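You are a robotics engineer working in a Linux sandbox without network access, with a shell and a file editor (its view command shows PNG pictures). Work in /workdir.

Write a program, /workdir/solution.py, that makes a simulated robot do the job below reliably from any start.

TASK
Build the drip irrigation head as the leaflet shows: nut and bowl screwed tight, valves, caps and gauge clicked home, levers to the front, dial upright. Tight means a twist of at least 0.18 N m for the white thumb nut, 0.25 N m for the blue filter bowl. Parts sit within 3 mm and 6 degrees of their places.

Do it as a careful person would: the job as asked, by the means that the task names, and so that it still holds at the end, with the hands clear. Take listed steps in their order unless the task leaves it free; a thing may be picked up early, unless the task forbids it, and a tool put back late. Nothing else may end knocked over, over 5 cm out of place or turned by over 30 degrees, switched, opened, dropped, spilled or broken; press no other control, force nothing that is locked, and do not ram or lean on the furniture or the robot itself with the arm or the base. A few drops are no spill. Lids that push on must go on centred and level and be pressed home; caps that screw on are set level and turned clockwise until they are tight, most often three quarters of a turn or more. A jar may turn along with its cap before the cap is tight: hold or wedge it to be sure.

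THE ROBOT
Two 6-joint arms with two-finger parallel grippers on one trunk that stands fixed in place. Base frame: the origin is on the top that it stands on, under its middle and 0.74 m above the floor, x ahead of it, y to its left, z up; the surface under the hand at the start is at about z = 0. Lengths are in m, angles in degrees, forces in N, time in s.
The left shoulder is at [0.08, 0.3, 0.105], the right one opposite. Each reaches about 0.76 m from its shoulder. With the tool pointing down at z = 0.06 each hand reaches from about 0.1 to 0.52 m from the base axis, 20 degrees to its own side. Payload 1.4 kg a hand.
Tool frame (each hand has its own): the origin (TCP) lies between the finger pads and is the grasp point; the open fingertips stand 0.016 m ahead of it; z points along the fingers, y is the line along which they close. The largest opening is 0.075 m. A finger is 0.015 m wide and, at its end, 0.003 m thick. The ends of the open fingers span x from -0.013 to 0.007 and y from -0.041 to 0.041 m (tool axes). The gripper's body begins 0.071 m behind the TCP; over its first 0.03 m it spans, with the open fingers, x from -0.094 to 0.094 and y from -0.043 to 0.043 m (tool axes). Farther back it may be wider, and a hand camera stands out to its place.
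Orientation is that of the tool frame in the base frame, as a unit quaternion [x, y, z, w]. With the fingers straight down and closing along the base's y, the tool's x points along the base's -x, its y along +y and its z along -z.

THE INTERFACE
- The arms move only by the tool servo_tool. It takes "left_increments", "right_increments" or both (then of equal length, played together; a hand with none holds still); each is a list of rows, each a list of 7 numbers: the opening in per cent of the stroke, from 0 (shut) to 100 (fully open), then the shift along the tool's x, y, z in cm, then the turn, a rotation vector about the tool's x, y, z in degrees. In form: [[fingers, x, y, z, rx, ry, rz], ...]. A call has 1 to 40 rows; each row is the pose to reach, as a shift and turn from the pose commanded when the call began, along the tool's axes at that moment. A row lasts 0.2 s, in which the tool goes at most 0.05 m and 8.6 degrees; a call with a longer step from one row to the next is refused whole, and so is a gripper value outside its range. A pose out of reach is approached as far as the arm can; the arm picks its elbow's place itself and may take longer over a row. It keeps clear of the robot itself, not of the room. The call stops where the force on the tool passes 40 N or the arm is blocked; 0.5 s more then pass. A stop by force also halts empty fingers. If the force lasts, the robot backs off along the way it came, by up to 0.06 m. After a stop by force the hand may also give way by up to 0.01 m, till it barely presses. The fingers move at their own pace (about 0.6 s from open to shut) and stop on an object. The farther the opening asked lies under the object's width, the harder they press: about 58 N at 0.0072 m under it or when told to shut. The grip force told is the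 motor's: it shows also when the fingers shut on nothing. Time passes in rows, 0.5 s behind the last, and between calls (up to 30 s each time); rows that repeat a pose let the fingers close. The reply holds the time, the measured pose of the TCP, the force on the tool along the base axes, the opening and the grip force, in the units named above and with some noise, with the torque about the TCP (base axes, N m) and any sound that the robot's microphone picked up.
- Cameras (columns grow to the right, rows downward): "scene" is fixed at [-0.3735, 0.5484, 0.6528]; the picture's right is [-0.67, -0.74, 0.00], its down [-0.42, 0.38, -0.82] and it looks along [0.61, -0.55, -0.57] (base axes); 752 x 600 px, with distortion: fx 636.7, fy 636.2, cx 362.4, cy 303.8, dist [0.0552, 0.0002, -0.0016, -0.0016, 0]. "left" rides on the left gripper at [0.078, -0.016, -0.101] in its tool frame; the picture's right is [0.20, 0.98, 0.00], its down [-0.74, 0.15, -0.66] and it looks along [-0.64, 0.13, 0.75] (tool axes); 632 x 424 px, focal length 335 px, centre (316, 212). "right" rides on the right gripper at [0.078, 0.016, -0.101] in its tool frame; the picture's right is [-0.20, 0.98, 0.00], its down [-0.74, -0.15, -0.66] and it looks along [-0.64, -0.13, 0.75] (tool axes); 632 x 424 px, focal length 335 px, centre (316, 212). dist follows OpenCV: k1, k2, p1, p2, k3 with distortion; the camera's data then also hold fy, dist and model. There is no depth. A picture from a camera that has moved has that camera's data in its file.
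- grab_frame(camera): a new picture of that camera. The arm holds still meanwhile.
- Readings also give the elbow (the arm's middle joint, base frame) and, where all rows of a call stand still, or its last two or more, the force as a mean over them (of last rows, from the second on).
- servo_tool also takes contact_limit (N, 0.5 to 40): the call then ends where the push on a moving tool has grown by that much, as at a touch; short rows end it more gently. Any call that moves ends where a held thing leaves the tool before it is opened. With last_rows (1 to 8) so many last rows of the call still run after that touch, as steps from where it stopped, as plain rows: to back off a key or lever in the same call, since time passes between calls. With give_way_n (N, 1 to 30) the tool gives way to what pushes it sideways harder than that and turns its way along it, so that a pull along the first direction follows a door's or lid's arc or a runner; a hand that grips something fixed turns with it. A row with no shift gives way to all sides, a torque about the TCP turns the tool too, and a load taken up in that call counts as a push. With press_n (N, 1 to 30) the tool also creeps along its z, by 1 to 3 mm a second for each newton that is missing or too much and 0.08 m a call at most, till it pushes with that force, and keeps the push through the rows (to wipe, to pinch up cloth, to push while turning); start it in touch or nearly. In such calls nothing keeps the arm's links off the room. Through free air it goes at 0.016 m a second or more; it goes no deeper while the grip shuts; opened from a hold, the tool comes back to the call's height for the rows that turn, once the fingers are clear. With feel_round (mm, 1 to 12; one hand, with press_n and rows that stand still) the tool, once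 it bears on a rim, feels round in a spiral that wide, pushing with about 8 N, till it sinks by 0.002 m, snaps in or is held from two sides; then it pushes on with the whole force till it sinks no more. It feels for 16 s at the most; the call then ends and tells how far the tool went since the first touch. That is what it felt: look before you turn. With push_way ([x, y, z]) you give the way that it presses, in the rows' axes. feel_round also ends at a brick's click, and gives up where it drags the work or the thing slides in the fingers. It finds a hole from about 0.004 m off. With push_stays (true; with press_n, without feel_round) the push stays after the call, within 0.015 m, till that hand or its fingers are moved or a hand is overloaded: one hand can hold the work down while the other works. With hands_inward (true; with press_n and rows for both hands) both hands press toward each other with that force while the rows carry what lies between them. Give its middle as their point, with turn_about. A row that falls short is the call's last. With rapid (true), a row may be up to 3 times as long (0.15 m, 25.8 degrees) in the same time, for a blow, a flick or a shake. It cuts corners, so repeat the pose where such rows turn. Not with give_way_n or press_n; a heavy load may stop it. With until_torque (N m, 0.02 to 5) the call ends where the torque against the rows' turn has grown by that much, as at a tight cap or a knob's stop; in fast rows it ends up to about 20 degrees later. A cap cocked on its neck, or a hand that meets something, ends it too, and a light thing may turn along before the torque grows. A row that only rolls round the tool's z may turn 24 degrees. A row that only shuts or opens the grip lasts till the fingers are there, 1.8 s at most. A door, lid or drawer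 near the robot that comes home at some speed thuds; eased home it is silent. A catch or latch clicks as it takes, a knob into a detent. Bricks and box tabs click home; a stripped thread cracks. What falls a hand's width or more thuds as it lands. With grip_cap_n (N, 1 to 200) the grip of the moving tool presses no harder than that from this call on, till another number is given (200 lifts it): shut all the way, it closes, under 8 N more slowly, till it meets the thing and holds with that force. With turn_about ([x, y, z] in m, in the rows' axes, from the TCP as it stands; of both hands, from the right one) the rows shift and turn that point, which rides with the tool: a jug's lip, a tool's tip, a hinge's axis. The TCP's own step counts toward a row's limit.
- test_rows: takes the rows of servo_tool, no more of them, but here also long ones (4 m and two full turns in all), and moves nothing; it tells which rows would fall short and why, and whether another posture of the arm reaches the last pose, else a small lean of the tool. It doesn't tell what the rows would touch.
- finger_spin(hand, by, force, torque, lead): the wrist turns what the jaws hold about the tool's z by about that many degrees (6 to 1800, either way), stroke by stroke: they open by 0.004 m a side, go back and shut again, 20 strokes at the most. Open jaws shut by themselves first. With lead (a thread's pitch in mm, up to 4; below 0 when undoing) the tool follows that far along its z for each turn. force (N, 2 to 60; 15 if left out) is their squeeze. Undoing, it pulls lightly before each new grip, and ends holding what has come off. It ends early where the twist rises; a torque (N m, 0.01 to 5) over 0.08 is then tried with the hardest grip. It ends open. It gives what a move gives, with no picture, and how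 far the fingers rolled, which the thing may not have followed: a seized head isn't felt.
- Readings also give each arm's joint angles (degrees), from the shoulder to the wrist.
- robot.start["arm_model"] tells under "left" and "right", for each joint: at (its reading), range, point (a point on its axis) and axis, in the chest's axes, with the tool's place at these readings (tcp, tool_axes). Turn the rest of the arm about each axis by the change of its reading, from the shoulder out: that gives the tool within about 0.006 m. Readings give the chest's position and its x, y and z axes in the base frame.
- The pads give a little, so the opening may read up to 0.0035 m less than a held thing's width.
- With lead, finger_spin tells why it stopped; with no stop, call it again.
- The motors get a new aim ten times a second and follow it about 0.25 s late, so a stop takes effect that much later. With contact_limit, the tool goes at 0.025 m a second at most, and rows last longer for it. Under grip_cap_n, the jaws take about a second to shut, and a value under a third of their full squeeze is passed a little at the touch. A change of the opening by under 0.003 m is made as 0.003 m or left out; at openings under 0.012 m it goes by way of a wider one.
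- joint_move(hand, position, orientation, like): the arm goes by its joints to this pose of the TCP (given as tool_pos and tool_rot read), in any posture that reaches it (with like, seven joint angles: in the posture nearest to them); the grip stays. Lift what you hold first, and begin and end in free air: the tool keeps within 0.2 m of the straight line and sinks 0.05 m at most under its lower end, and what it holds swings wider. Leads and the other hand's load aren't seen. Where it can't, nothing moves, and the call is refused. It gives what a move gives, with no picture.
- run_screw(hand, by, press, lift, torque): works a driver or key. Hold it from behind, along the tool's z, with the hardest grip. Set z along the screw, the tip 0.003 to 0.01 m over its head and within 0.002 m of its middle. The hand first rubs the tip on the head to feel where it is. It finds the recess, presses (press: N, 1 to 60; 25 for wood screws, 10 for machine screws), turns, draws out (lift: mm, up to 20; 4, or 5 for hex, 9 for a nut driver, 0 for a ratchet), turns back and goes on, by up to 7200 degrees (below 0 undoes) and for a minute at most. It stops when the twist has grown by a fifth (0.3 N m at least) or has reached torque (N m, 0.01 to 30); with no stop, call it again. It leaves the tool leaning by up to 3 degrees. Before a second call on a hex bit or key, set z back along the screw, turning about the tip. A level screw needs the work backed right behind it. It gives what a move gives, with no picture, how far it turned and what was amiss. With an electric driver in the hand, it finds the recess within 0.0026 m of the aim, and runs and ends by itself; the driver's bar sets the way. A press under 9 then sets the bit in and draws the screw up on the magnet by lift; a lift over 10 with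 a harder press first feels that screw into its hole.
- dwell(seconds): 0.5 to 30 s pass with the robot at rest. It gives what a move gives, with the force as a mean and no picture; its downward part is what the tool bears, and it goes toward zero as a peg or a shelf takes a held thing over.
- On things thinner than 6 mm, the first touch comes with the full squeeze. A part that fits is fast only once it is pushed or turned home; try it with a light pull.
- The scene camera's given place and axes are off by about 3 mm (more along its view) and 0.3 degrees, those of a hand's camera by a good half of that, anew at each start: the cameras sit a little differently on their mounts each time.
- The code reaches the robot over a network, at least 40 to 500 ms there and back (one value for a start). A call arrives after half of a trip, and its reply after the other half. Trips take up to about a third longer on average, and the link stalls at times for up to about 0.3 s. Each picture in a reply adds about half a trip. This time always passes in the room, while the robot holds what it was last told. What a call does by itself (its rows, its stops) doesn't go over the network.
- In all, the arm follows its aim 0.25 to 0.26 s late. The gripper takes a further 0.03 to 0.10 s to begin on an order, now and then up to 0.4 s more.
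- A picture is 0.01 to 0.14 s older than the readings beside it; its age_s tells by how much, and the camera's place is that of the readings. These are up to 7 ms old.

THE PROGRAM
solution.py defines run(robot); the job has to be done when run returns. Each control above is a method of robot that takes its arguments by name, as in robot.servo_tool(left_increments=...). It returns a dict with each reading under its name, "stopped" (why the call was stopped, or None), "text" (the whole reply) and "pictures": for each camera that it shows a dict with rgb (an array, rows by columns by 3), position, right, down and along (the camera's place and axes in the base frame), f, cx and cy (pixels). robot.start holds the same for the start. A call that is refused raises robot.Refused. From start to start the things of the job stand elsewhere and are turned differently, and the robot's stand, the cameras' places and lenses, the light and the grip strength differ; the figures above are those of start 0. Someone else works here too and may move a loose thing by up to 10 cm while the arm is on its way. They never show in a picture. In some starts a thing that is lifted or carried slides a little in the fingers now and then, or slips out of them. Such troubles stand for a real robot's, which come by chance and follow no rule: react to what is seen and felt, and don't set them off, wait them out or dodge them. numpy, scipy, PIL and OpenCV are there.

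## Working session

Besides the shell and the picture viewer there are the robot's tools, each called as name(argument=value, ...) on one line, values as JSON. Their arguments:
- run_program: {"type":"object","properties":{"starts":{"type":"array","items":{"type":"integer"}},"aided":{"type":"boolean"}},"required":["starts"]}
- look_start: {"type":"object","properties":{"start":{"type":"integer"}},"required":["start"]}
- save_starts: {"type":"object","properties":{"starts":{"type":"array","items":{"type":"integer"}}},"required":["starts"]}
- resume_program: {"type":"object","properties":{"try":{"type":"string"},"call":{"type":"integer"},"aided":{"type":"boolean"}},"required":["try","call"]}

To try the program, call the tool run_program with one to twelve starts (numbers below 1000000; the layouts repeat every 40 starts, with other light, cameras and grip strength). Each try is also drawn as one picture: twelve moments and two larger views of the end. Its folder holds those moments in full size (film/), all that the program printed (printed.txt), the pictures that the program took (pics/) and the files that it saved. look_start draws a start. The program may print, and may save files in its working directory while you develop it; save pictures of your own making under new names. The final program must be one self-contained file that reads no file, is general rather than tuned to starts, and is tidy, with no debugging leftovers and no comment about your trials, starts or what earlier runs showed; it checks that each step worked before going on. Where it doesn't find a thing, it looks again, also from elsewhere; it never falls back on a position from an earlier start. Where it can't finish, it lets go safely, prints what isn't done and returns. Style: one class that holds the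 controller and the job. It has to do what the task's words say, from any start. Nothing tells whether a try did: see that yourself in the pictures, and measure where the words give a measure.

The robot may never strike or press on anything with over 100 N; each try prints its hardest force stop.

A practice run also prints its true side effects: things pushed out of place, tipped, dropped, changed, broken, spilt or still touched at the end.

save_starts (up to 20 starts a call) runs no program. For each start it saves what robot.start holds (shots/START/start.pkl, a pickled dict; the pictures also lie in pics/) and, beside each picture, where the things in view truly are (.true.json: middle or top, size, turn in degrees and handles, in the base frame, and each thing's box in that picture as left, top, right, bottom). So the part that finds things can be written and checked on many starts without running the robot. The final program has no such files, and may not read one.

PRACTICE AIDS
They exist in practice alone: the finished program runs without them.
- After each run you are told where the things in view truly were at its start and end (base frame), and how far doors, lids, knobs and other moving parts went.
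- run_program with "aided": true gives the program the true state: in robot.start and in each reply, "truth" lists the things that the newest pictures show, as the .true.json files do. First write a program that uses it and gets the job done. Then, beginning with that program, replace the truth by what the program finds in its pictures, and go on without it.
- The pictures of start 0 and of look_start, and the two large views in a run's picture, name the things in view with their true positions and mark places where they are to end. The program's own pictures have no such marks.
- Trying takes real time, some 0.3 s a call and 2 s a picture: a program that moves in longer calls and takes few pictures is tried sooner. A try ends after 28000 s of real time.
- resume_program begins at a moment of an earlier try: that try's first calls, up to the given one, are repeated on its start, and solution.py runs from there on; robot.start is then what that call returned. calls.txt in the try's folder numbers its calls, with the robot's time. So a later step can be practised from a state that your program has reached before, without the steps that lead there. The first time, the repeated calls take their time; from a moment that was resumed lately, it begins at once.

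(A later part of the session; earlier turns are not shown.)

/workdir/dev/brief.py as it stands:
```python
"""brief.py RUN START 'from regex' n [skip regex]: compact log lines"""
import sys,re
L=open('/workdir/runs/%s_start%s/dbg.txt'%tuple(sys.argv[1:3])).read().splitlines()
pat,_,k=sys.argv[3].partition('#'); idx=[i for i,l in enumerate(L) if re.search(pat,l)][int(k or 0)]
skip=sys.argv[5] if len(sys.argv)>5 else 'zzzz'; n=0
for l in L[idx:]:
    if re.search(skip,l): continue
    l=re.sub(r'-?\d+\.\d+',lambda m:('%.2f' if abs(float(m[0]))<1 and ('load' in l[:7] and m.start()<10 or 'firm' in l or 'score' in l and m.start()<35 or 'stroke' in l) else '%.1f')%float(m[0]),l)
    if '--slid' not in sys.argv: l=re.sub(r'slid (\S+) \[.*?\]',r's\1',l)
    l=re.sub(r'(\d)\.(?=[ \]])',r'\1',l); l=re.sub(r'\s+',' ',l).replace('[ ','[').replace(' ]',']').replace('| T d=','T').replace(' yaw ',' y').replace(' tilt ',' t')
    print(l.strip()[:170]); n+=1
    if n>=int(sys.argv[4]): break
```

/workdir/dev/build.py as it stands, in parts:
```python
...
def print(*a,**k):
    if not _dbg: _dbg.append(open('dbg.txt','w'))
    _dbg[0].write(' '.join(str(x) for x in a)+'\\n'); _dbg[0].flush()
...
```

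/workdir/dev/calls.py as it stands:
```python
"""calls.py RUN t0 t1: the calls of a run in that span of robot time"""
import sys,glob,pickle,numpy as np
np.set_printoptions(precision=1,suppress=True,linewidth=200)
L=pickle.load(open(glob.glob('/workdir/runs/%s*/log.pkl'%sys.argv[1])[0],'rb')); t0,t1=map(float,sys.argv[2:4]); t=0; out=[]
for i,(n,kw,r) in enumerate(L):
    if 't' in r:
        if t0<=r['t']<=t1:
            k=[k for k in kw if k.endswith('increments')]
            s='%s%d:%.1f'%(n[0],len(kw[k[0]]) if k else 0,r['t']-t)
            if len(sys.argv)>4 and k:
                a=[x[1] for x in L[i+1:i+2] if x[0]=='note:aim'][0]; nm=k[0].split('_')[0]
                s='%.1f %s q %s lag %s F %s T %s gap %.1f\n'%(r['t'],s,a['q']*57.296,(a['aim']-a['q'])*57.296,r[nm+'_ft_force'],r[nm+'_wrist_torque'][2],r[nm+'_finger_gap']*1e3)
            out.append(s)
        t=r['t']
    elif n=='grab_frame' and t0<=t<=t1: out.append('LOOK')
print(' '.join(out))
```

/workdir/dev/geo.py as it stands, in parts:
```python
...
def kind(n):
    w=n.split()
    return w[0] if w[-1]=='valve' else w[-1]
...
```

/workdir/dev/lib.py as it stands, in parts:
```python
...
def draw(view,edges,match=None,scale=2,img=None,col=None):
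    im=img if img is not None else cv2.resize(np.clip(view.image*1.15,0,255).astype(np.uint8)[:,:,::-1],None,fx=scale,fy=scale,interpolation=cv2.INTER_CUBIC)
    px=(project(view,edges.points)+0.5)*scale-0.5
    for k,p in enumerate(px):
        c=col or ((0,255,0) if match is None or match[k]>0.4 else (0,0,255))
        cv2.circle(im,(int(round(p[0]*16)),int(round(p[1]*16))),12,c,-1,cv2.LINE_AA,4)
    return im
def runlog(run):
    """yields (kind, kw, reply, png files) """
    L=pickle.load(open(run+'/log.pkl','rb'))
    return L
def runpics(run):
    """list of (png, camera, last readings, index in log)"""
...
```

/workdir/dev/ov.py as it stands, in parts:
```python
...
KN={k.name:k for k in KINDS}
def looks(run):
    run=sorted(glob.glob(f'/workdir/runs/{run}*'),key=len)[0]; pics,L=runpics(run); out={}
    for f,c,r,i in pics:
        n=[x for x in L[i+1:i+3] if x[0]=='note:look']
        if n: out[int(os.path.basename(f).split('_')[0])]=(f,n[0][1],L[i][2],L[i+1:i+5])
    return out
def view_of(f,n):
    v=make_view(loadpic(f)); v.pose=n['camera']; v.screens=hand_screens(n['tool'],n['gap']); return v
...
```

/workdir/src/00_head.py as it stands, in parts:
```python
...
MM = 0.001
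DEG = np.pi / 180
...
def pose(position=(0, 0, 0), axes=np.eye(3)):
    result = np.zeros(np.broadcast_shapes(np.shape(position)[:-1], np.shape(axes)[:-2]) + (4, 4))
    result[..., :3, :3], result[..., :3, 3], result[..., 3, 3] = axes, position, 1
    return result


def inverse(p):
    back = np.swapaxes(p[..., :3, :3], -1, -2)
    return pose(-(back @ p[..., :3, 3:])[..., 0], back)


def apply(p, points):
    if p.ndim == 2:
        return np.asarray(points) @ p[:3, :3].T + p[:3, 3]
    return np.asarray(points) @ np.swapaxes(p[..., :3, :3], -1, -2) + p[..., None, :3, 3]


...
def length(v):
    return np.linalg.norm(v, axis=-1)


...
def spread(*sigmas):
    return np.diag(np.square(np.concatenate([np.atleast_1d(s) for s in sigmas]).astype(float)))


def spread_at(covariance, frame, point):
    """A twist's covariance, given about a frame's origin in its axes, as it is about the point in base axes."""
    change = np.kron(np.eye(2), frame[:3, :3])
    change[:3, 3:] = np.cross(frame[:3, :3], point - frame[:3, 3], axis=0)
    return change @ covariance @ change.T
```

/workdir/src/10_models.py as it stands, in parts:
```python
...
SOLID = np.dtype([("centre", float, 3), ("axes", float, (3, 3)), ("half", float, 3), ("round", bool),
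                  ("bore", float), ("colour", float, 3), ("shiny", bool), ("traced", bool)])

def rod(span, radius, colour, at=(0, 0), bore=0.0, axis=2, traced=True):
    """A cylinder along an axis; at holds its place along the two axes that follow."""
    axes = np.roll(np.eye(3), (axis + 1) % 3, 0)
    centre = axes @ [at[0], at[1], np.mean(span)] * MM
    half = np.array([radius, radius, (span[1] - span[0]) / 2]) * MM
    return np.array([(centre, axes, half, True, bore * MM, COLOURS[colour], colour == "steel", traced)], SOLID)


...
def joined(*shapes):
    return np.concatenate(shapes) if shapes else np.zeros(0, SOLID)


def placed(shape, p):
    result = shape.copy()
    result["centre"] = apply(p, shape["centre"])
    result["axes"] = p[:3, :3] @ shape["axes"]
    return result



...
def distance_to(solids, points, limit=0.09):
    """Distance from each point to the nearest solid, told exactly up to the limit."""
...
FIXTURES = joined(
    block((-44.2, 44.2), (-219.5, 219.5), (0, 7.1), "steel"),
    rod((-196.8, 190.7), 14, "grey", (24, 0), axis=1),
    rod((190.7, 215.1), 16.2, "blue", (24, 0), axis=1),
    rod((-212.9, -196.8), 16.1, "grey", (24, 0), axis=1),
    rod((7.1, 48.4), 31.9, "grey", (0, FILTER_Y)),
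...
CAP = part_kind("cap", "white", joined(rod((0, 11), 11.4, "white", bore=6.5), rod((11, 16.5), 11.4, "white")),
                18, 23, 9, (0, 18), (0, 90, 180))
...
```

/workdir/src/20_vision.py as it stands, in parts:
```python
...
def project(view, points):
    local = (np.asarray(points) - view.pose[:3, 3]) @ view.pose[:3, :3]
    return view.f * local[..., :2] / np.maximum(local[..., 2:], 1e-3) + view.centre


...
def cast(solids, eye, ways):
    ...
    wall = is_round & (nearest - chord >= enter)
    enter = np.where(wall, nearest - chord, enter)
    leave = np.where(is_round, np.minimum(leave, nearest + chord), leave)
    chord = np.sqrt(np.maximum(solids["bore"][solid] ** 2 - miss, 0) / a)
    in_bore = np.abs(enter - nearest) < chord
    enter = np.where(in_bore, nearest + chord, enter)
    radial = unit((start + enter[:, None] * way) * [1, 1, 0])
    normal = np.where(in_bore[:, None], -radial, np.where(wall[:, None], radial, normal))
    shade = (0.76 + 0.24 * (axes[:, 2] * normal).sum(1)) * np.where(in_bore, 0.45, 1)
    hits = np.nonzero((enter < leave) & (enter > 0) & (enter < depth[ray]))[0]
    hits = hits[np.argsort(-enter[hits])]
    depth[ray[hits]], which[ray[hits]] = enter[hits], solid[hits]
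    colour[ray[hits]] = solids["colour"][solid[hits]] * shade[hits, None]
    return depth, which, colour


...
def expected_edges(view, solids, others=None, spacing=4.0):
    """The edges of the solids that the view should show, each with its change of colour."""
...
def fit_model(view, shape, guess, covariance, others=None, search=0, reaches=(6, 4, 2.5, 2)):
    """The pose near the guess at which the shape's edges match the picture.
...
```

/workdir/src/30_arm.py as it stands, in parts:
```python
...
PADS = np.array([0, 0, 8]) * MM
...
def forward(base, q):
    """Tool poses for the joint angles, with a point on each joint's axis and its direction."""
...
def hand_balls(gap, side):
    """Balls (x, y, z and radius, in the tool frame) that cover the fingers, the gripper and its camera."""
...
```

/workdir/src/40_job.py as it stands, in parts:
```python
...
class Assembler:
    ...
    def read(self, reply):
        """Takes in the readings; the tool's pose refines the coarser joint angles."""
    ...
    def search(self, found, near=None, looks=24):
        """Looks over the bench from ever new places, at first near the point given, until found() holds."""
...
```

View /tmp/o.png

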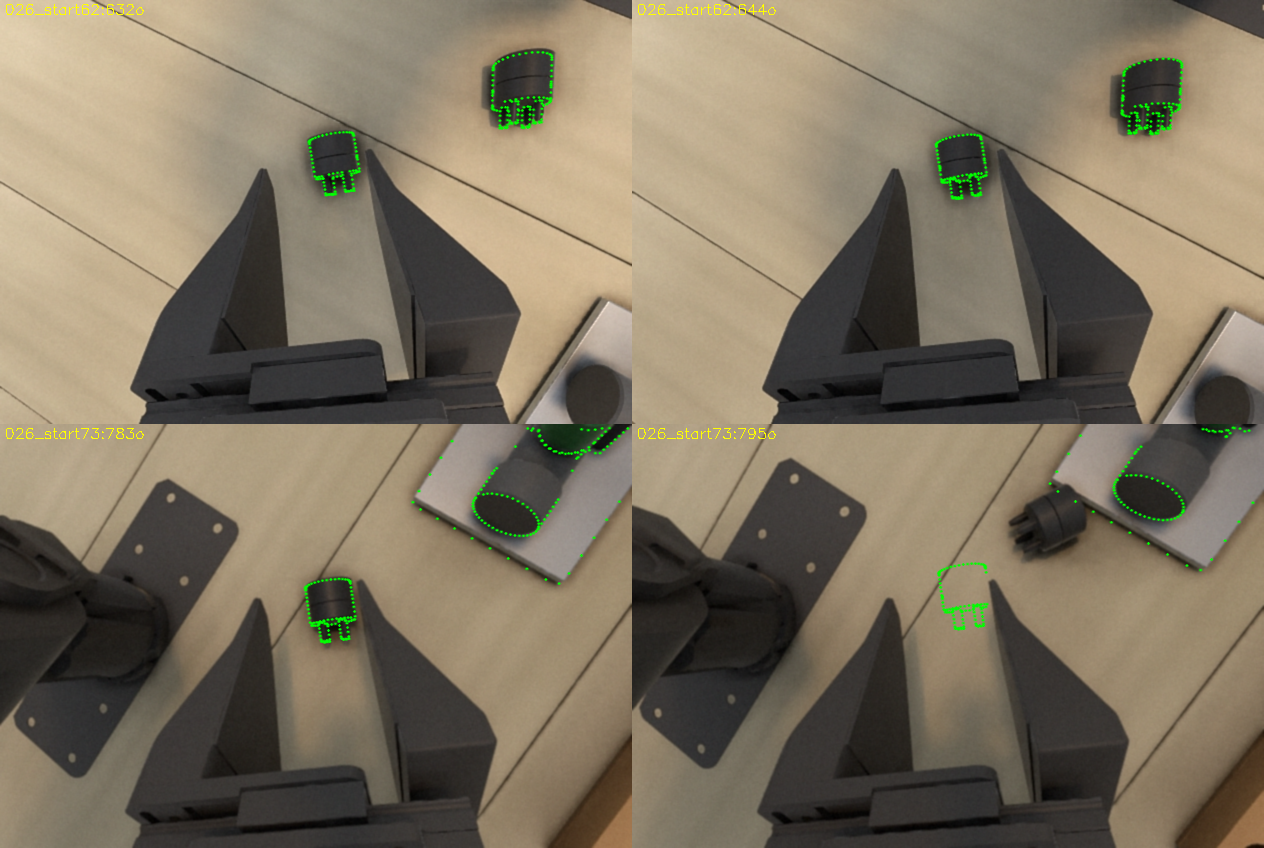

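```bash
cd /workdir/dev; cat > /tmp/r4.py <<'E'
import sys; sys.path.insert(0,'/workdir/dev')
from ov import *
np.set_printoptions(precision=0,suppress=True,linewidth=200)
for run,t0,t1 in (('026_start62',1337,1348),('026_start62',1360,1376),('026_start73',1584,1594)):
    L=runlog('/workdir/runs/'+run); S=L[0][2]; t=0
    sh=np.array(S['arm_model']['right']['point']); base=np.array(S['chest position'])+np.r_[sh[0,:2],sh[1,2]]
    for i,(n,k,r) in enumerate(L):
        if 't' in r: t=r['t']; F=r['right_ft_force']; W=r['right_wrist_torque']
        if n=='note:look' and t<t1: corr=k['tool']@inverse(forward(base,k['q'])[0]); bench=k['bench']; parts=k['parts']
        if n=='note:aim' and t0<t<t1:
            T,pts,_=forward(base,k['q']); T=corr@T; pts=apply(corr,pts)
            c=apply(T,np.array([[x,y,z] for x in (-94,) for y in (-43,43) for z in (-71,-101)])*MM)
            sol=joined(placed(FIXTURES,bench),*[placed(KN[a].shape,P) for a,P,f in parts if f])
            b=hand_balls(0.041,-1); d=distance_to(sol,apply(T,b[:,:3]))-b[:,3]
            print(run[-2:],t,'pads z %.0f'%(apply(T,PADS)[2]/MM),'corner z',c[:,2]/MM,'dist',distance_to(sol,c)/MM,'balls %.0f'%(d.min()/MM),b[d.argmin()]/MM,'wrist z',pts[3:,2]/MM,'F',F,'W',W,'xz %.2f yz %.2f'%(T[2,0],T[2,1]))
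E
OMP_NUM_THREADS=1 python3 /tmp/r4.py
```

```text
62 1338.1 pads z 69 corner z [76. 99. 64. 87.] dist [55. 77. 66. 76.] balls 54 [ -44.    0. -110.   36.] wrist z [235. 174. 174.] F [0.2, -0.1, 1.3] W [-0.01, 0.02, -0.07] xz 0.63 yz -0.14
62 1342.0 pads z 32 corner z [27. 49. 29. 51.] dist [39. 35. 57. 57.] balls 39 [-79. -28. -82.  16.] wrist z [188. 132. 132.] F [-0.4, -0.7, 1.5] W [0.01, 0.07, 0.0] xz 0.67 yz 0.02
62 1343.6 pads z 23 corner z [12. 33. 14. 35.] dist [40. 26. 53. 49.] balls 36 [-79. -28. -82.  16.] wrist z [170. 116. 116.] F [-2.9, 1.3, 8.8] W [0.36, -0.94, 0.18] xz 0.70 yz 0.02
62 1345.5 pads z 26 corner z [11. 32. 12. 32.] dist [40. 25. 53. 47.] balls 36 [-79. -28. -82.  16.] wrist z [166. 113. 113.] F [-2.2, 1.0, 13.5] W [0.58, -1.5, 0.21] xz 0.73 yz 0.01
62 1347.6 pads z 29 corner z [11. 30. 11. 31.] dist [40. 25. 52. 45.] balls 36 [-79. -28. -82.  16.] wrist z [162. 111. 111.] F [1.5, 1.2, 18.6] W [1.0, -1.95, -0.13] xz 0.75 yz 0.00
62 1360.6 pads z 66 corner z [65. 87. 62. 85.] dist [50. 67. 63. 75.] balls 54 [ -44.    0. -110.   36.] wrist z [226. 168. 168.] F [-3.6, -0.4, -0.3] W [-0.07, -0.12, 0.02] xz 0.66 yz -0.03
62 1364.5 pads z 27 corner z [19. 41. 22. 44.] dist [44. 34. 56. 55.] balls 42 [-79. -28. -82.  16.] wrist z [180. 125. 125.] F [0.2, 0.2, 1.9] W [0.06, 0.09, 0.0] xz 0.68 yz 0.04
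62 1366.0 pads z 23 corner z [17. 40. 20. 42.] dist [42. 31. 56. 55.] balls 39 [-79. -28. -82.  16.] wrist z [179. 123. 123.] F [0.1, 1.4, 2.4] W [0.06, 0.09, -0.03] xz 0.67 yz 0.03
62 1367.5 pads z 19 corner z [16. 38. 18. 40.] dist [39. 29. 54. 53.] balls 37 [-79. -28. -82.  16.] wrist z [178. 121. 121.] F [-1.1, 0.3, 0.6] W [0.04, 0.09, -0.03] xz 0.66 yz 0.02
62 1369.2 pads z 16 corner z [12. 34. 14. 36.] dist [38. 26. 54. 51.] balls 35 [-79. -28. -82.  16.] wrist z [174. 117. 117.] F [-1.7, 0.5, 5.2] W [0.2, -0.44, 0.14] xz 0.66 yz 0.02
62 1370.8 pads z 16 corner z [12. 34. 13. 35.] dist [38. 26. 54. 50.] balls 35 [-79. -28. -82.  16.] wrist z [173. 117. 117.] F [-2.5, 1.4, 7.9] W [0.35, -0.84, 0.23] xz 0.67 yz 0.01
62 1372.4 pads z 17 corner z [12. 34. 12. 34.] dist [39. 26. 53. 49.] balls 35 [-79. -28. -82.  16.] wrist z [172. 116. 116.] F [-2.8, -0.3, 11.3] W [0.49, -1.15, 0.05] xz 0.68 yz 0.01
62 1375.9 pads z 72 corner z [ 79. 103.  74.  98.] dist [63. 82. 72. 84.] balls 54 [ -44.    0. -110.   36.] wrist z [242. 182. 182.] F [1.0, -0.2, -1.4] W [0.08, -0.03, 0.02] xz 0.62 yz -0.06
73 1584.3 pads z 65 corner z [57. 79. 56. 78.] dist [90. 90. 85. 90.] balls 54 [ -44.    0. -110.   36.] wrist z [218. 160. 160.] F [0.8, 1.3, 1.9] W [-0.01, 0.07, 0.05] xz 0.69 yz -0.01
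73 1588.2 pads z 31 corner z [26. 48. 29. 51.] dist [90. 90. 53. 55.] balls 54 [ -44.    0. -110.   36.] wrist z [192. 132. 132.] F [-0.8, -1.7, 1.8] W [0.04, 0.03, 0.02] xz 0.67 yz 0.03
73 1589.6 pads z 31 corner z [25. 47. 27. 49.] dist [90. 90. 54. 57.] balls 54 [ -44.    0. -110.   36.] wrist z [191. 130. 130.] F [-0.4, 1.6, 0.9] W [0.03, -0.06, 0.04] xz 0.67 yz 0.02
73 1591.6 pads z 28 corner z [15. 35. 14. 34.] dist [90. 90. 57. 53.] balls 54 [ -44.    0. -110.   36.] wrist z [173. 116. 116.] F [-0.6, -1.6, 17.7] W [-1.25, -1.61, -0.12] xz 0.73 yz -0.01
73 1593.8 pads z 36 corner z [10. 28.  8. 27.] dist [90. 90. 60. 55.] balls 54 [ -44.    0. -110.   36.] wrist z [158. 107. 107.] F [1.9, -6.3, 29.2] W [-1.93, -2.89, -0.5] xz 0.79 yz -0.02
```

```bash
cd /workdir/dev; cat > /tmp/r5.py <<'E'
import sys; sys.path.insert(0,'/workdir/dev')
from ov import *
import re
np.set_printoptions(precision=1,suppress=True,linewidth=200)
for s in (40,42,44,50,56,59,62,67,68,73,78):
    L=runlog('/workdir/runs/026_start%d'%s)
    for i,(n,k,r) in enumerate(L):
        if n=='servo_tool' and 't' in r and ('out of reach' in r['text'] or r['stopped'] and 'torque' not in r['stopped']):
            a=L[i+1][1]; prev=[x[1] for x in L[:i] if x[0]=='note:aim' and x[1]['arm']==a['arm']][-1]
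            m=re.search(r'[^\n]*out of reach[^\n]*',r['text'])
            print(s,r['t'],a['arm'],len(list(k.values())[0]),'from',prev['q']/DEG,'aim',a['aim']/DEG,'q',a['q']/DEG,(r['stopped'] or m[0])[:150])
E
OMP_NUM_THREADS=1 python3 /tmp/r5.py; python3 calls.py 026_start73 1609 1618 v;  python3 calls.py 026_start68 1780 1900 v | head -12
```

```text
40 515.6 left 38 from [ 54.7 -19.8 100.1  69.9   0.2   0.8] aim [-69.1 -19.7 131.   52.6   3.2   2.7] q [ 55.3 -64.4  82.4  78.9  10.8  -1.9] left hand out of reach, approached as far as the arm can: row 8 (row 8: the arm would meet the robot's body; short by 0.042 m and 7.0 degrees)
42 256.6 left 3 from [-43.   -6.1 112.7  49.2  14.9  44.2] aim [-46.1   2.  117.8  40.3  16.1  43.6] q [-42.7  -7.  111.9  49.9  14.5  44.3] stopped in row 3 (left hand): the force on the tool passed its limit at 42 N (the readings are from after the stop); the commanded pose is now the mea
42 748.2 left 40 from [ -42.8    3.9   95.    76.5   -0.2 -104.2] aim [-54.7  13.   81.5  78.1  -1.   24.3] q [-51.5  15.5  80.8  78.2  -0.4   4.5] stopped in row 35 (left hand): the force on the tool passed its limit at 40 N (the readings are from after the stop); the commanded pose is now the me
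42 856.5 left 40 from [-42.8   6.8  91.6  76.1  -0.6 -82. ] aim [-57.   12.2  85.   76.6  -0.3  44.5] q [-57.5  13.   83.2  74.    2.4  41.2] stopped in row 40 (left hand): the held thing left the tool; the commanded pose is now the measured one
50 1273.5 right 5 from [100.  -16.9 146.1  31.4  46.   72.3] aim [100.8  -9.7 145.8  29.5  47.4  74.4] q [100.2 -13.7 146.5  30.   46.1  72.3] right hand out of reach, approached as far as the arm can: row 3 (row 3: the arm would meet the robot's body; short by 0.006 m and 1.0 degrees)
56 890.9 left 34 from [ -9.9  -4.7 104.9  80.   -1.1  18.1] aim [  0.4  12.  101.7  57.3  -5.7 -29.5] q [-42.7 -52.9 100.6  81.2   4.4  15.4] left hand out of reach, approached as far as the arm can: row 9 (row 9: the arm can't take that pose from this posture; short by 0.012 m and 3.0 degre
62 1189.5 right 3 from [ 30.6   4.6 104.8  70.3   0.9  37.1] aim [ 30.3   9.2 108.9  65.9   4.   36.4] q [ 30.5   4.9 105.2  69.7   0.6  37.1] stopped in row 3 (right hand): the force on the tool passed its limit at 40 N (the readings are from after the stop); the commanded pose is now the me
68 242.4 left 3 from [-45.3  -9.7 116.4  46.2   4.7  28.1] aim [-47.4  -1.  121.3  38.7   6.6  27. ] q [-45.1 -10.5 115.6  46.8   4.4  28.2] stopped in row 2 (left hand): the force on the tool passed its limit at 42 N (the readings are from after the stop); the commanded pose is now the mea
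73 218.9 left 11 from [-18.7 -26.5 130.7  61.3  22.4 -19. ] aim [-10.7 -15.1 136.2  61.8   7.2 -15. ] q [-15.5 -22.8 129.5  63.7  28.4 -19.6] stopped in row 9 (left hand): the force on the tool passed its limit at 43 N (the readings are from after the stop); the commanded pose is now the mea
73 319.5 left 13 from [-32.8 -25.  124.2  67.1   3.1  26.4] aim [-29.7 -21.2 107.6  78.9   8.7  27.8] q [-40.5 -47.4 115.5  87.5 -14.5  16. ] left hand out of reach, approached as far as the arm can: row 7 (row 7: joint 4 at its end (1 is at the shoulder); short by 0.017 m and 7.0 degrees)
73 1596.2 right 10 from [ -8.7  18.9 136.6  68.3 -32.5  26.6] aim [-13.   33.  139.5  63.1 -27.3  29.4] q [-12.7  24.4 134.1  74.6 -39.2  22. ] stopped in row 9 (right hand): the force on the tool passed its limit at 46 N (the readings are from after the stop); the commanded pose is now the me
73 1676.1 right 40 from [ 73.1 -12.9 129.6  67.2   7.6 -82.2] aim [ 25.8 -28.7 114.5  67.4  -2.6  69.9] q [101.3 -54.9 115.7  87.2  44.3 -89.9] right hand out of reach, approached as far as the arm can: row 9 (row 9: joint 4 at its end (1 is at the shoulder); short by 0.019 m and 4.0 degrees)
1609.9 s7:2.7 q [ -7.6   7.2 132.8  74.5 -23.7  28.4] lag [-0.8 -0.2 -1.9  0.9 -0.8 -0.3] F [0.2, -0.7, -1.7] T 0.0 gap 40.9
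 LOOK 1614.6 s16:4.7 q [-12.3  -4.4 129.4  83.2 -25.1  19.2] lag [-2.  -0.  -0.6  2.1 -2.3 -1.5] F [3.2, 0.1, -0.4] T -0.05 gap 40.9
 1617.1 s7:2.5 q [ 13.1 -15.4  97.2  82.7 -13.2  62.1] lag [-2.9  0.5 -2.2  0.7 -1.5 -0.5] F [-1.2, -1.0, -2.8] T 0.04 gap 74.9
 LOOK
1781.4 s6:1.9 q [ 50.6  14.7  87.9  75.5  -2.  -25.9] lag [ 0.9 -0.9 -1.4  0.8  1.7 -0.2] F [-3.6, -5.1, -9.9] T -0.01 gap 24.4
 1783.5 s7:2.1 q [ 50.5  12.5  90.   73.   -2.3 -25.9] lag [ 1.2 -2.3  1.  -1.   2.1  0.8] F [4.0, 3.5, -1.8] T 0.06 gap 24.4
 1784.8 s3:1.3 q [ 50.   12.2  90.4  72.7  -2.3 -25.9] lag [ 0.4 -2.   0.5 -0.8  2.1  0.8] F [1.9, 5.6, -1.4] T 0.1 gap 24.4
 1786.2 s3:1.4 q [ 50.1  12.3  90.3  72.8  -2.4 -25.9] lag [ 1.  -2.1  0.6 -1.1  2.2  0.8] F [1.0, 2.3, -2.9] T 0.05 gap 24.4
 1787.5 s3:1.3 q [ 50.3  12.3  90.3  72.7  -2.4 -25.8] lag [ 1.1 -2.   0.7 -1.3  2.2  0.7] F [3.6, 2.7, -1.0] T 0.08 gap 24.4
 1788.8 s3:1.3 q [ 50.4  12.3  90.3  72.7  -2.3 -25.7] lag [ 1.2 -2.   0.6 -1.4  2.1  0.6] F [3.3, 3.1, -0.5] T 0.05 gap 24.4
 LOOK 1791.6 s7:2.8 q [ 50.8  12.3  90.7  72.3  -1.7 -25.8] lag [ 1.   1.1  2.3 -2.4  1.6 -0.3] F [1.0, 2.4, 8.6] T 0.0 gap 24.4
 1792.9 s3:1.3 q [ 50.9  12.3  90.8  72.2  -1.6 -25.8] lag [ 0.9  1.7  2.7 -2.8  1.  -0.3] F [2.4, 2.6, 12.4] T -0.01 gap 24.4
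 1794.2 s3:1.3 q [ 51.2  12.3  91.   72.1  -1.3 -25.8] lag [ 0.7  2.6  3.3 -3.5 -0.1 -0.3] F [1.5, 1.7, 16.8] T -0.02 gap 24.4
 1796.1 s6:1.9 q [ 50.3  14.3  88.2  75.2  -2.  -25.9] lag [ 0.5 -0.8 -1.8  1.   0.3 -0.3] F [-4.5, -5.0, -11.1] T -0.01 gap 24.4
 1798.5 s8:2.4 q [ 50.   12.5  89.9  73.2  -2.9 -26. ] lag [ 1.3 -3.   0.8 -1.1  2.7  0.7] F [3.5, 3.7, -3.3] T 0.03 gap 24.4
 1799.8 s3:1.3 q [ 49.4  12.3  90.2  72.9  -2.9 -25.9] lag [ 0.2 -2.7  0.5 -1.3  2.7  0.6] F [0.9, 4.2, -3.3] T 0.08 gap 24.4
```

```bash
cd /workdir; python3 dev/brief.py 026 42 'stroke left' 24 'zzz' | cut -c1-130; grep -n -B8 -A4 "1189.5" runs/026_start62/dbg.txt | cut -c1-170
```

```text
stroke left 16 7 lean 0
stroke at 15 sunk 0.70 0.08 [-0.02 1.2 -3.6 -0.47 0.08 0.64] T[-1 -0 6] y-29 t0 z 135
stroke at 15 sunk 1.5 0.09 [0.10 1.1 -3.4 -0.30 -0.24 0.74] T[-1 -0 5] y107 t0 z 134
stroke at 15 sunk 2.2 0.09 [0.66 1.5 -3.0 -0.33 -0.21 0.51] T[-1 -0 5] y-119 t0 z 133
stroke at 15 sunk 3.0 0.12 [0.78 1.4 -3.5 -0.32 -0.43 0.60] T[-1 -0 5] y17 t0 z 132
stroke at 15 sunk 3.7 0.10 [0.44 1.1 -3.6 -0.12 -0.09 0.72] T[-1 -0 4] y152 t0 z 131
stroke at 15 sunk 4.5 0.09 [-0.63 0.57 -3.4 -0.08 -0.17 0.35] T[-1 -0 3] y-73 t0 z 131
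stroke at 15 sunk 5.2 0.06 [0.66 1.1 -4.4 -0.20 -0.24 0.88] T[-1 -0 2] y62 t0 z 130
stroke at 15 sunk 6.0 0.09 [-0.14 0.63 -2.9 -0.44 -0.52 0.42] T[-1 -0 2] y-162 t0 z 129
! 748.2 stopped in row 35 (left hand): the force on the tool passed its limit at 40 N (the readings are from after the stop); the 
stroke at 8 sunk 6.4 -0.08 [-0.62 2.5 -1.9 -0.53 -0.20 3.4] T[-1 -0 1] y79 t0 z 129
firm 3 0.07 [-0.21 0.31 -0.84 -0.05 -0.08 -1.1]
firm 6 0.06 [0.18 0.52 -0.26 -0.10 -0.25 -4.3]
firm 9 0.08 [0.03 0.35 -0.24 -0.13 -0.39 -7.1]
firm 12 0.07 [0.02 0.45 -0.30 -0.18 -0.55 -9.9]
firm 15 0.09 [0.17 0.46 -0.26 -0.14 -0.65 -13.2]
firm 18 0.09 [0.07 0.42 -0.22 0.02 -0.46 -16.0]
firm 21 0.10 [0.33 0.40 -0.12 -0.12 -0.68 -19.0]
firm 24 0.08 [0.07 0.46 -0.11 0.01 -0.24 -22.2]
! 788.5 stopped in row 39 (left hand): the torque grew by the amount asked; the commanded pose is now the measured one None [-0.7 
stroke at 10 sunk 6.9 -0.08 [0.12 1.0 5.7 -1.5 -0.66 7.0] T[-1 -0 1] y-67 t0 z 128
firm 3 0.05 [0.29 -0.26 -0.98 -0.20 -0.27 -1.6]
firm 6 0.08 [0.92 0.09 -0.22 -0.29 -0.43 -5.2]
firm 9 0.09 [1 -0.16 -0.23 -0.26 -0.47 -8.2]
207-  at grasp [-0.73 -0.19 -1.37 -0.15  0.24 -0.01]
208-  load 0.51 1.6 [ 0.42 -0.28 -0.2   0.09 -0.82 -0.93] slid 0.53 [ 0.65 -0.39 -1.4   0.25 -1.44  0.09] | T d=[ 0.  0. -0.] yaw -90 tilt 1 z 70
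209-  to final [ 272.15 -143.08   46.  ] lean 1
210-  load 0.52 1.6 [ 0.99 -0.36 -0.25  0.23 -0.24  0.01] slid 0.52 [ 1.13 -0.29 -1.1   0.16 -0.72 -0.21] | T d=[ 1. -0. -0.] yaw -91 tilt 1 z 60
211-  over rim 58 [-1.39  0.32 14.26  0.33 -0.69  0.06]
212-  sunk 0 [ 0.25 -0.03  7.91  0.7  -1.24 -0.11] 7.199999999999999 | T d=[ 0. -0.  8.] yaw -91 tilt 1 z 53
213-  sunk 3 [ 0.22  0.46  7.21  0.67 -1.32  0.04] 9.5 | T d=[ 0. -0.  7.] yaw -91 tilt 1 z 53
214-  sunk 8 [ 0.66 -0.29  3.71  0.58 -1.39 -0.05] 11.799999999999999 | T d=[ 0. -0.  4.] yaw -91 tilt 1 z 49
215:    ! 1189.5 stopped in row 3 (right hand): the force on the tool passed its limit at 40 N (the readings are from after the stop); the commanded pose is now the measu
216-  pushed 16 [0.6 0.1 2.1] [ 272.89 -143.38   44.55] | T d=[-0.  1. -0.] yaw -91 tilt 1 z 44
217-  inspect green valve score 0.62 n 135 [-0.04  0.27  2.35  0.51 -1.77 -0.15] True | T d=[ 0. -0.  0.] yaw -91 tilt 1 z 44
218-== head t 1197 cpu 35 wall 1750
219-  seen head q 3.6 turn_known True | T d=[ 1.  0. -1.] yaw -94 tilt 0 z 0
```

```bash
cd /workdir; python3 dev/brief.py 026 50 '== cap' 9 zzz --slid| cut -c1-170; python3 dev/brief.py 026 56 '== cap' 9 zzz --slid| cut -c1-170;  python3 dev/brief.py 026 73 '== gauge' 12 zzz --slid| cut -c1-170; python3 dev/brief.py 026 78 '== gauge' 22 zzz --slid| cut -c1-170; cd dev; python3 -c "
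from ov import *
for r in ('026_start50','026_start56','026_start73','026_start78','026_start68'):
    print(r,[(k,v[1]['load'][0][:2]) for k,v in looks(r).items() if v[1]['load'] and v[1]['load'][0] in ('cap','gauge')])"
```

```text
== cap t 1131 cpu 39 wall 1295
seen cap q 3.7 turn_known True T[1 1 -1] y-15 t0 z 0
plan right 3.0 lean 15 change [2.6 -0.7 1.2 0.2 -0.4 0.1]
at grasp [-1.8 -0.8 -1.4 -0.3 0.0 -0.1]
load 0.27 1.7 [-0.6 0.6 -0.4 0.2 0.8 -0.0] slid 0.6 [-6.5 0.5 -0.9 -0.1 -15.3 0.1] T[2 5 -1] y-14 t1 z 182
Trouble: the cap cannot be put in its place as it is held.
Trouble: the cap cannot be put in its place as it is held.
load 0.25 0.1 [0.1 0.0 0.1 -0.0 -0.0 -0] slid 0.5 [-2.6 0.7 3.7 0.2 -26.1 0.1] T[1 2 -3] y-14 t13 z 23
load 0.47 0.8 [0.1 0.4 0.1 0.1 -0.2 0.0] slid 0.6 [-1.6 0.3 -0.2 0 -6.1 0.0] T[3 4 -0] y-14 t40 z 17
== cap t 888 cpu 27 wall 1171
Trouble: the left arm fell short.
seen cap q 3.5 turn_known True T[0 -1 -0] y62 t0 z 0
plan left 2.4 lean 10 change [-2.9 0.2 -5.0 0.3 0.7 -0.6]
at grasp [0.3 0.2 1.7 -0.1 -0.2 -0.1]
load 0.58 1.3 [0.8 0.2 0.5 -0.1 -0.2 0.0] slid 0.7 [-2.6 0.6 5.2 -0.2 -7.9 0.0] T[1 1 -1] y152 t0 z 181
Trouble: the cap cannot be put in its place as it is held.
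Trouble: the cap cannot be put in its place as it is held.
load 0.28 0.6 [0.2 -0.1 0.2 -0.0 0.5 0] slid 0.5 [-1.3 -0.2 2.4 -0.0 -24.8 0] T[-2 1 4] y107 t8 z 28
== gauge t 1060 cpu 29 wall 1338
look left score 0.79 n 94 reach 6 surprise 3.8 moved [1.9 1.8 -0.3 0.4 -0 -0.1]
seen gauge q 3.7 turn_known True T[-1 0 1] y-113 t57 z -23
plan left 7.8 lean 49 change [8.3 4.7 7.9 -10.0 20.9 10.6]
at grasp [0.2 0.8 -3.0 0.4 0.9 -0.2]
look left score 0.65 n 776 reach 6 surprise 3.8 moved [0.1 -2.7 -0.2 0 -0.2 -0.1]
load 0.81 3.6 [2.3 -0.7 -1.6 0.6 0.5 0.1] slid 0.8 [3.0 -0.8 -1.9 0.6 1.2 0.1] T[-1 4 0] y-89 t1 z 73
Trouble: the gauge cannot be put in its place as it is held.
Trouble: the gauge cannot be put in its place as it is held.
look left score 0.40 n 79 reach 6 surprise 1.7 moved [0 0 -0 0 0 0]
load 0.82 3.7 [2.4 -0.7 -1.7 0.6 0.6 0.1] slid 0.8 [3.2 -0.8 -2 0.6 1.3 0.1] T[-1 3 -1] y-89 t1 z 35
to spare [356.1 28.9 8] lean 10
== gauge t 1201 cpu 96 wall 1401
seen gauge q 4.2 turn_known True T[-0 -0 1] y176 t68 z -15
plan left 10.6 lean 34 change [0.7 -0.1 -0.7 0.7 -1.1 0.5]
at grasp [0.6 -0.0 -0.2 -0.5 -0.4 -0.0]
Trouble: the gauge cannot be put in its place as it is held.
Trouble: the gauge cannot be put in its place as it is held.
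load 0.93 1.4 [0.1 0.4 0.8 0.1 0.4 0.1] slid 0.9 [0.2 0.5 1.0 0.1 0.8 0.1] T[-0 -0 0] y150 t89 z 25
to spare [131.0 47.3 23.6] lean 57
down [13.7 -9.4 0.1 -2.2 -2.0 1.5] 3.3 T[17 -10 0] y152 t91 z -1
seen gauge q 0.6 turn_known True T[18 -11 0] y153 t90 z 0
Trouble: the gauge is not where it was seen.
seen gauge q 3.3 turn_known True T[0 -1 -0] y153 t90 z 0
plan left 10.2 lean 41 change [-0.6 -2.6 -1.5 0.0 1.8 0.7]
at grasp [-1.2 0.1 4.1 -1.8 2.5 1.5]
Trouble: the fingers stand on something at the gauge.
seen gauge q 4.5 turn_known True T[-0 -1 -0] y153 t90 z 0
plan left 11.5 lean 36 change [0.7 -3.1 -4.9 0.7 1.1 1.5]
at grasp [-0.3 -1.3 -0.4 0.3 -0.3 0.4]
load 0.86 1.3 [0.5 0.3 0.4 0.2 0.1 0.2] slid 0.9 [0.5 0.3 0.4 0.2 0.1 0.2] T[0 -0 0] y-29 t0 z 36
to spare [413.2 -111.9 8] lean 55
load 0.84 1.2 [0.5 0.3 0.5 0.1 0.3 0.2] slid 0.8 [0.5 0.3 0.6 0.1 0.3 0.2] T[-0 0 0] y-30 t1 z 19
over rim 22 [0.3 -0.1 9.7 -1.0 -1.1 0.1]
026_start50 [(459, 'ga'), (479, 'ga'), (485, 'ga'), (505, 'ga'), (511, 'ga'), (540, 'ca'), (543, 'ca'), (545, 'ca'), (547, 'ca'), (559, 'ca'), (573, 'ca')]
026_start56 [(381, 'ga'), (384, 'ga'), (408, 'ca'), (411, 'ca'), (413, 'ca'), (432, 'ca'), (436, 'ca')]
026_start73 [(492, 'ga'), (496, 'ga'), (501, 'ga'), (511, 'ga'), (532, 'ga'), (538, 'ga'), (564, 'ca'), (567, 'ca')]
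026_start78 [(512, 'ga'), (588, 'ga'), (590, 'ga'), (612, 'ga'), (615, 'ga'), (641, 'ca'), (650, 'ca')]
026_start68 [(408, 'ga'), (421, 'ga'), (494, 'ca'), (497, 'ca'), (507, 'ca'), (513, 'ca'), (526, 'ca'), (529, 'ca')]
```

```bash
cd /workdir/dev; cat > /tmp/r6.py <<'E'
import sys; sys.path.insert(0,'/workdir/dev')
from ov import *
ims=[]
for run,ks in (('026_start50',(540,)),('026_start56',(408,432)),('026_start68',(494,))):
    Ls=looks(run)
    for k in ks:
        f,n,rep,_=Ls[k]; v=view_of(f,n); P=n['tool']@n['load'][1]
        c=project(v,apply(P,CAP.middle)).astype(int); sc=4
        im=cv2.resize(np.clip(v.image,0,255).astype(np.uint8)[:,:,::-1],None,fx=sc,fy=sc,interpolation=cv2.INTER_CUBIC)
        e=expected_edges(v,placed(CAP.shape,P),placed(FIXTURES,n['bench']))
        im2=draw(v,e,None,sc,im.copy())
        ims.append(np.vstack([x[(c[1]-40)*sc:(c[1]+40)*sc,(c[0]-40)*sc:(c[0]+40)*sc] for x in (im,im2)]))
cv2.imwrite('/tmp/o.png',np.hstack(ims))
E
OMP_NUM_THREADS=1 python3 /tmp/r6.py
```

```text
(no output)
```

View /tmp/o.png

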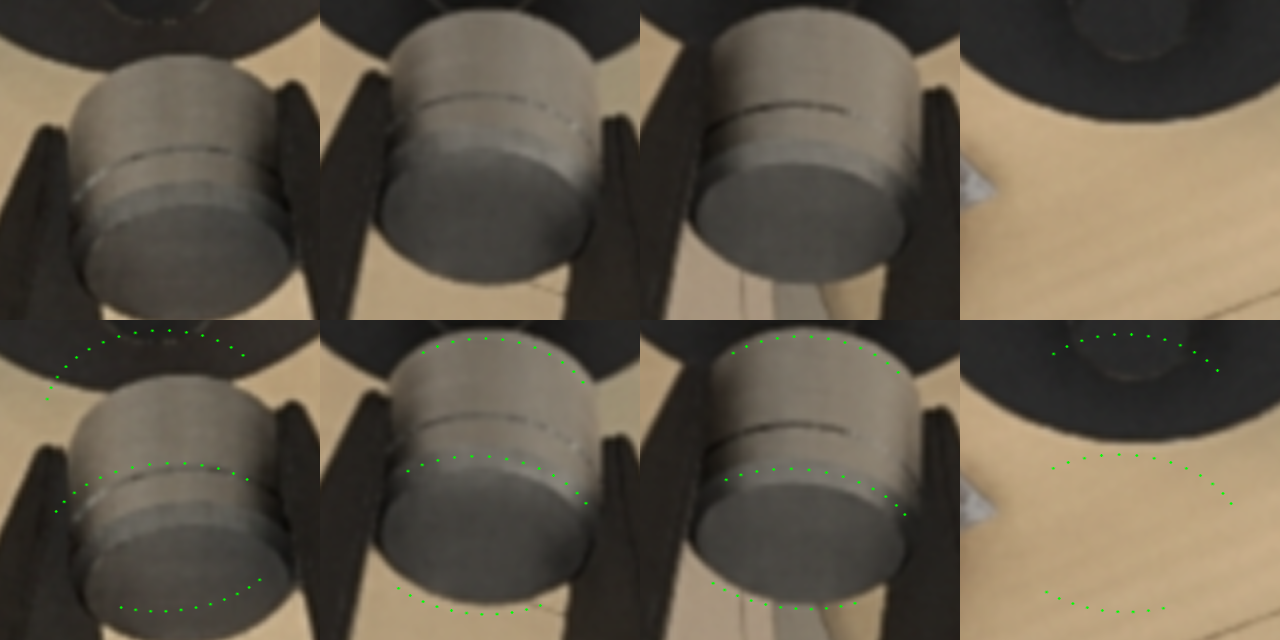

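```bash
cd /workdir/dev; cat > held.py <<'E'
"""collects all looks with a load, with the truth, into held.pkl"""
from ov import *
np.set_printoptions(precision=1,suppress=True,linewidth=200)
KO={'ring':'ring','pack':'pack','nut':'nut','cap':'cap','bowl':'bowl','gauge':'gauge','head':'head'}
def kname(t):
    w=t['name'].split(); return w[0]+' valve' if w[-1]=='valve' else KO.get(w[-1])
out=[]
for run in sorted(sum([glob.glob('/workdir/runs/%s_start*'%r) for r in sys.argv[1:]],[])):
    pics,L=runpics(run); c=[t for t in L[0][2]['truth'] if 'ring' in t['name']]
    if not c: continue
    o=np.array([c[0]['centre'][0]+0.02,c[0]['centre'][1]-0.29,0]); g0=None; lasti=0
    for f,cam,r,i in pics:
        n=[x for x in L[i+1:i+3] if x[0]=='note:look']
        if not n: continue
        n=n[0][1]
        if not n['load']: g0=None; continue
        name,g=n['load']; first=g0 is None; g0=g if first else g0; kind=KN[name]
        T=[t for t in L[i][2]['truth'] if kname(t)==name]
        man=[t for t in L[i][2]['truth'] if 'manifold' in t['name']]
        if not T: continue
        P=n['tool']@g0; mid=apply(P,kind.middle+[-0.008*kind.lever,0,0])
        cs=[apply(n['bench']@pose(-o),t['centre']) for t in T]; j=int(np.argmin([length(c-mid) for c in cs]))
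        if length(cs[j]-mid)>0.02: continue
        d=(cs[j]-mid)@n['tool'][:3,:3]; dt=T[j]['tilt']-np.arccos(P[2,2].clip(-1,1))/DEG
        out.append(dict(run=run.split('/')[-1],f=f,n=n,kind=name,g0=g0,centre=cs[j],tilt=T[j]['tilt'],d=d,dt=dt,first=first,t=r['t']))
pickle.dump(out,open('held.pkl','wb'))
for name in KN:
    r=[x for x in out if x['kind']==name]
    if r: print(name,len(r),'d mean',np.median([x['d'] for x in r],0)/MM,'mad',1.5*np.median(np.abs([x['d'] for x in r]-np.median([x['d'] for x in r],0)),0)/MM,'dt',np.percentile(np.abs([x['dt'] for x in r]),[50,90]))
last=None
for x in out:
    if x['kind']!='ring' and (length(x['d'])>0.0035 or abs(x['dt'])>4):
        key=(x['run'],x['kind'],tuple(x['g0'].ravel()))
        if key!=last: print(x['run'],x['t'],x['kind'],x['first'],x['d']/MM,'%.0f'%x['dt'],x['tilt'])
        last=key
E
OMP_NUM_THREADS=1 python3 held.py 026
```

```text
bowl 21 d mean [ 0.2  0.1 -0.2] mad [2.1 1.3 0.9] dt [0.4 1. ]
red valve 19 d mean [-0.2  0.8  0.2] mad [0.8 0.8 0.6] dt [0.4 1.5]
blue valve 19 d mean [-0.5  0.5  1.2] mad [1.2 0.5 0.8] dt [0.7 3.1]
yellow valve 24 d mean [ 0.4  0.3 -0. ] mad [1.  0.7 0.4] dt [1.2 1.9]
green valve 20 d mean [ 0.   0.2 -0. ] mad [0.7 0.7 0.3] dt [0.5 0.9]
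ring 33 d mean [ 0.5 -0.1 -0.2] mad [1.3 0.8 1. ] dt [0.8 1.2]
pack 92 d mean [ 0.6  0.3 -0.3] mad [1.1 0.7 0.8] dt [0.4 1.4]
gauge 30 d mean [0.5 0.3 0.3] mad [1.1 0.9 1. ] dt [0.5 1.2]
head 184 d mean [-0.4  0.3  0.4] mad [0.7 0.6 0.6] dt [0.3 0.6]
nut 24 d mean [ 0.3  0.3 -0.4] mad [0.5 0.5 0.7] dt [0.5 1.6]
cap 29 d mean [0.3 0.4 0.8] mad [1.4 0.9 1.1] dt [0.4 1.3]
026_start40 535.1 pack True [ 2.9 -2.6 -0.8] 1 1
026_start40 587.4 pack True [ 5.6  0.3 -5.1] 3 3
026_start40 640.6 pack True [ 1.8 -3.1 -8. ] 1 1
026_start40 692.4 pack True [ -1.   -0.8 -10.1] 1 2
026_start42 444.3 pack True [ 3.5 -0.3  0.2] -1 0
026_start44 538.5 pack True [ 1.8  0.  -5.9] -0 0
026_start44 624.7 pack True [-0.  -0.2 -5.8] 9 9
026_start50 414.0 pack True [-7.6  0.5  2.6] -0 1
026_start50 1163.8 cap True [-6.1 -0.1  1.7] 0 1
026_start50 1787.8 head True [-2.5  0.   3.9] 2 3
026_start56 1088.6 yellow valve True [ 0.7 -0.1  3.9] 2 3
026_start67 1490.5 head False [-2.  -0.4  3.4] 2 3
026_start68 293.6 pack False [ 0.7  3.4 -2.1] -0 1
026_start68 327.6 pack True [-0.6  3.4  0.6] -1 0
026_start68 393.0 pack False [-1.3  3.7 -0.1] -1 1
026_start68 1049.9 gauge True [0.9 4.6 1.6] -2 0
026_start68 1215.7 red valve True [-0.3  4.3 -0.4] -0 1
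026_start68 1284.2 blue valve True [ 1.2  4.3 10.7] 4 5
026_start68 1344.8 yellow valve True [-0.3  3.7 -0.1] 1 1
026_start68 1386.3 green valve True [0.4 4.1 0.2] -1 0
026_start73 342.4 pack False [0.1 3.7 0.1] 0 3
026_start73 380.7 pack True [ 2.3  4.  -3.1] -0 0
026_start73 424.9 pack True [ 2.2  3.2 -2.7] 0 1
026_start73 465.4 pack True [ 1.9  4.  -2.8] -0 1
026_start73 502.7 nut True [ 1.5  3.2 -1.5] -1 0
026_start73 838.0 bowl True [4.3 2.6 1. ] 0 2
026_start73 878.6 bowl True [ 2.9  3.  -1.5] -0 1
026_start73 1086.8 gauge True [ 1.8  3.2 -2. ] 1 1
026_start73 1266.0 red valve False [-0.4  3.2  2.5] 0 1
026_start73 1499.4 head False [-0.8  3.7 -0.2] 0 1
026_start73 1550.4 head True [-4.3  0.  -0.3] -0 0
```

```bash
cd /workdir; python3 - <<'E'
s=open('src/10_models.py').read()
s=s.replace('''("bore", float), ("colour", float, 3), ("shiny", bool), ("traced", bool)])''','''("bore", float), ("colour", float, 3), ("shiny", bool), ("traced", bool), ("top_light", float)])''')
s=s.replace('''colour == "steel", traced)], SOLID)''','''colour == "steel", traced, 0.24)], SOLID)''')
open('src/10_models.py','w').write(s)
s=open('src/20_vision.py').read()
s=s.replace('''(0.76 + 0.24 * (axes[:, 2] * normal).sum(1))''','''(0.76 + solids["top_light"][solid] * (axes[:, 2] * normal).sum(1))''')
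open('src/20_vision.py','w').write(s)
E
cd dev; cat > /tmp/r7.py <<'E'
import sys; sys.path.insert(0,'/workdir/dev')
from ov import *
np.set_printoptions(precision=2,suppress=True,linewidth=200)
H=pickle.load(open('held.pkl','rb'))
def conv(a):
    o=np.zeros(len(a),SOLID)
    for k in a.dtype.names: o[k]=a[k]
    if 'top_light' not in a.dtype.names: o['top_light']=0.24
    return o
combos=[(1,.24),(0.75,0.1),(0.75,-0.1),(0.6,0),(0.6,-0.2),(0.45,-0.2),(0.75,-0.25)]
print(combos)
for name in ('cap','nut','pack','gauge','head','bowl','red valve','yellow valve','blue valve'):
    R=[x for x in H if x['kind']==name and length(x['d'])<0.0025]; R=R[::max(1,len(R)//14)]; kind=KN[name]; res=[]
    for x in R:
        n=x['n']; v=view_of(x['f'],n); others=joined(placed(FIXTURES,n['bench']),*[placed(KN[k].shape,P) for k,P,_ in n['parts']],conv(n['robot']),conv(n['leaflet']))
        guess=n['tool']@x['g0']; doubt=spread_at(spread([1.5*MM,.5*MM,1.5*MM],np.array([0.5,1,0.5])*DEG),n['tool']@pose(PADS),guess[:3,3]); row=[]
        for s,t in combos:
            sh=kind.shape.copy(); sh['colour']*=s; sh['top_light']=t
            f=fit_model(v,sh,guess,doubt,others); row.append((f.score,f.count,*((x['centre']-apply(f.pose,kind.middle+[-0.008*kind.lever,0,0]))@n['tool'][:3,:3]/MM)))
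        res.append(row)
    res=np.array(res); print(name,len(R),'score',res[...,0].mean(0),'min',res[...,0].min(0),'n',res[...,1].mean(0).round(),'ex',res[...,2].mean(0)[[0,3,4]],'ez',res[...,4].mean(0)[[0,3,4]])
E
OMP_NUM_THREADS=1 python3 /tmp/r7.py
```

```text
[(1, 0.24), (0.75, 0.1), (0.75, -0.1), (0.6, 0), (0.6, -0.2), (0.45, -0.2), (0.75, -0.25)]
cap 16 score [0.37 0.5  0.53 0.58 0.47 0.45 0.44] min [0.09 0.03 0.01 0.02 0.02 0.05 0.01] n [35. 35. 35. 23. 35. 35. 36.] ex [-0.44 -0.07  0.09] ez [0.34 0.58 0.65]
nut 19 score [0.46 0.55 0.46 0.58 0.47 0.42 0.49] min [0.06 0.08 0.09 0.1  0.09 0.08 0.1 ] n [83. 83. 83. 60. 83. 83. 83.] ex [-0.49  0.17  0.28] ez [ 0.85 -0.3  -0.5 ]
pack 18 score [0.51 0.53 0.5  0.56 0.52 0.52 0.51] min [0.01 0.01 0.01 0.01 0.01 0.01 0.01] n [118. 118. 117.  91. 117. 117. 117.] ex [0.19 0.38 0.34] ez [-0.72 -0.63 -0.34]
gauge 22 score [0.45 0.46 0.46 0.46 0.43 0.43 0.43] min [0.03 0.04 0.04 0.04 0.04 0.04 0.04] n [244. 219. 219. 217. 245. 245. 244.] ex [ 0.03 -0.01  0.21] ez [0.42 0.74 0.19]
head 15 score [0.47 0.51 0.51 0.49 0.34 0.33 0.33] min [0.09 0.01 0.01 0.01 0.06 0.06 0.07] n [119.  39.  39.  39. 120. 120. 120.] ex [-1.25 -1.14  0.67] ez [ 0.84  0.79 -0.93]
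bowl 14 score [0.46 0.48 0.47 0.47 0.44 0.44 0.44] min [0.01 0.01 0.   0.01 0.01 0.01 0.01] n [300. 240. 241. 240. 301. 301. 301.] ex [-0.55 -0.4  -0.34] ez [-0.37 -0.29 -0.35]
red valve 13 score [0.44 0.44 0.44 0.43 0.4  0.39 0.41] min [0.03 0.03 0.03 0.03 0.04 0.03 0.04] n [166. 153. 159. 134. 173. 171. 173.] ex [-0.36 -0.19 -0.32] ez [0.66 0.62 0.56]
yellow valve 16 score [0.38 0.37 0.38 0.37 0.34 0.34 0.35] min [0.01 0.02 0.02 0.02 0.03 0.04 0.02] n [151. 146. 146. 123. 158. 156. 158.] ex [-0.24 -0.01  0.08] ez [0.03 0.04 0.24]
blue valve 14 score [0.43 0.43 0.44 0.44 0.41 0.39 0.41] min [0.03 0.04 0.04 0.02 0.04 0.04 0.05] n [162. 156. 159. 133. 171. 169. 172.] ex [-0.94 -0.71 -0.34] ez [0.73 0.62 0.65]
```

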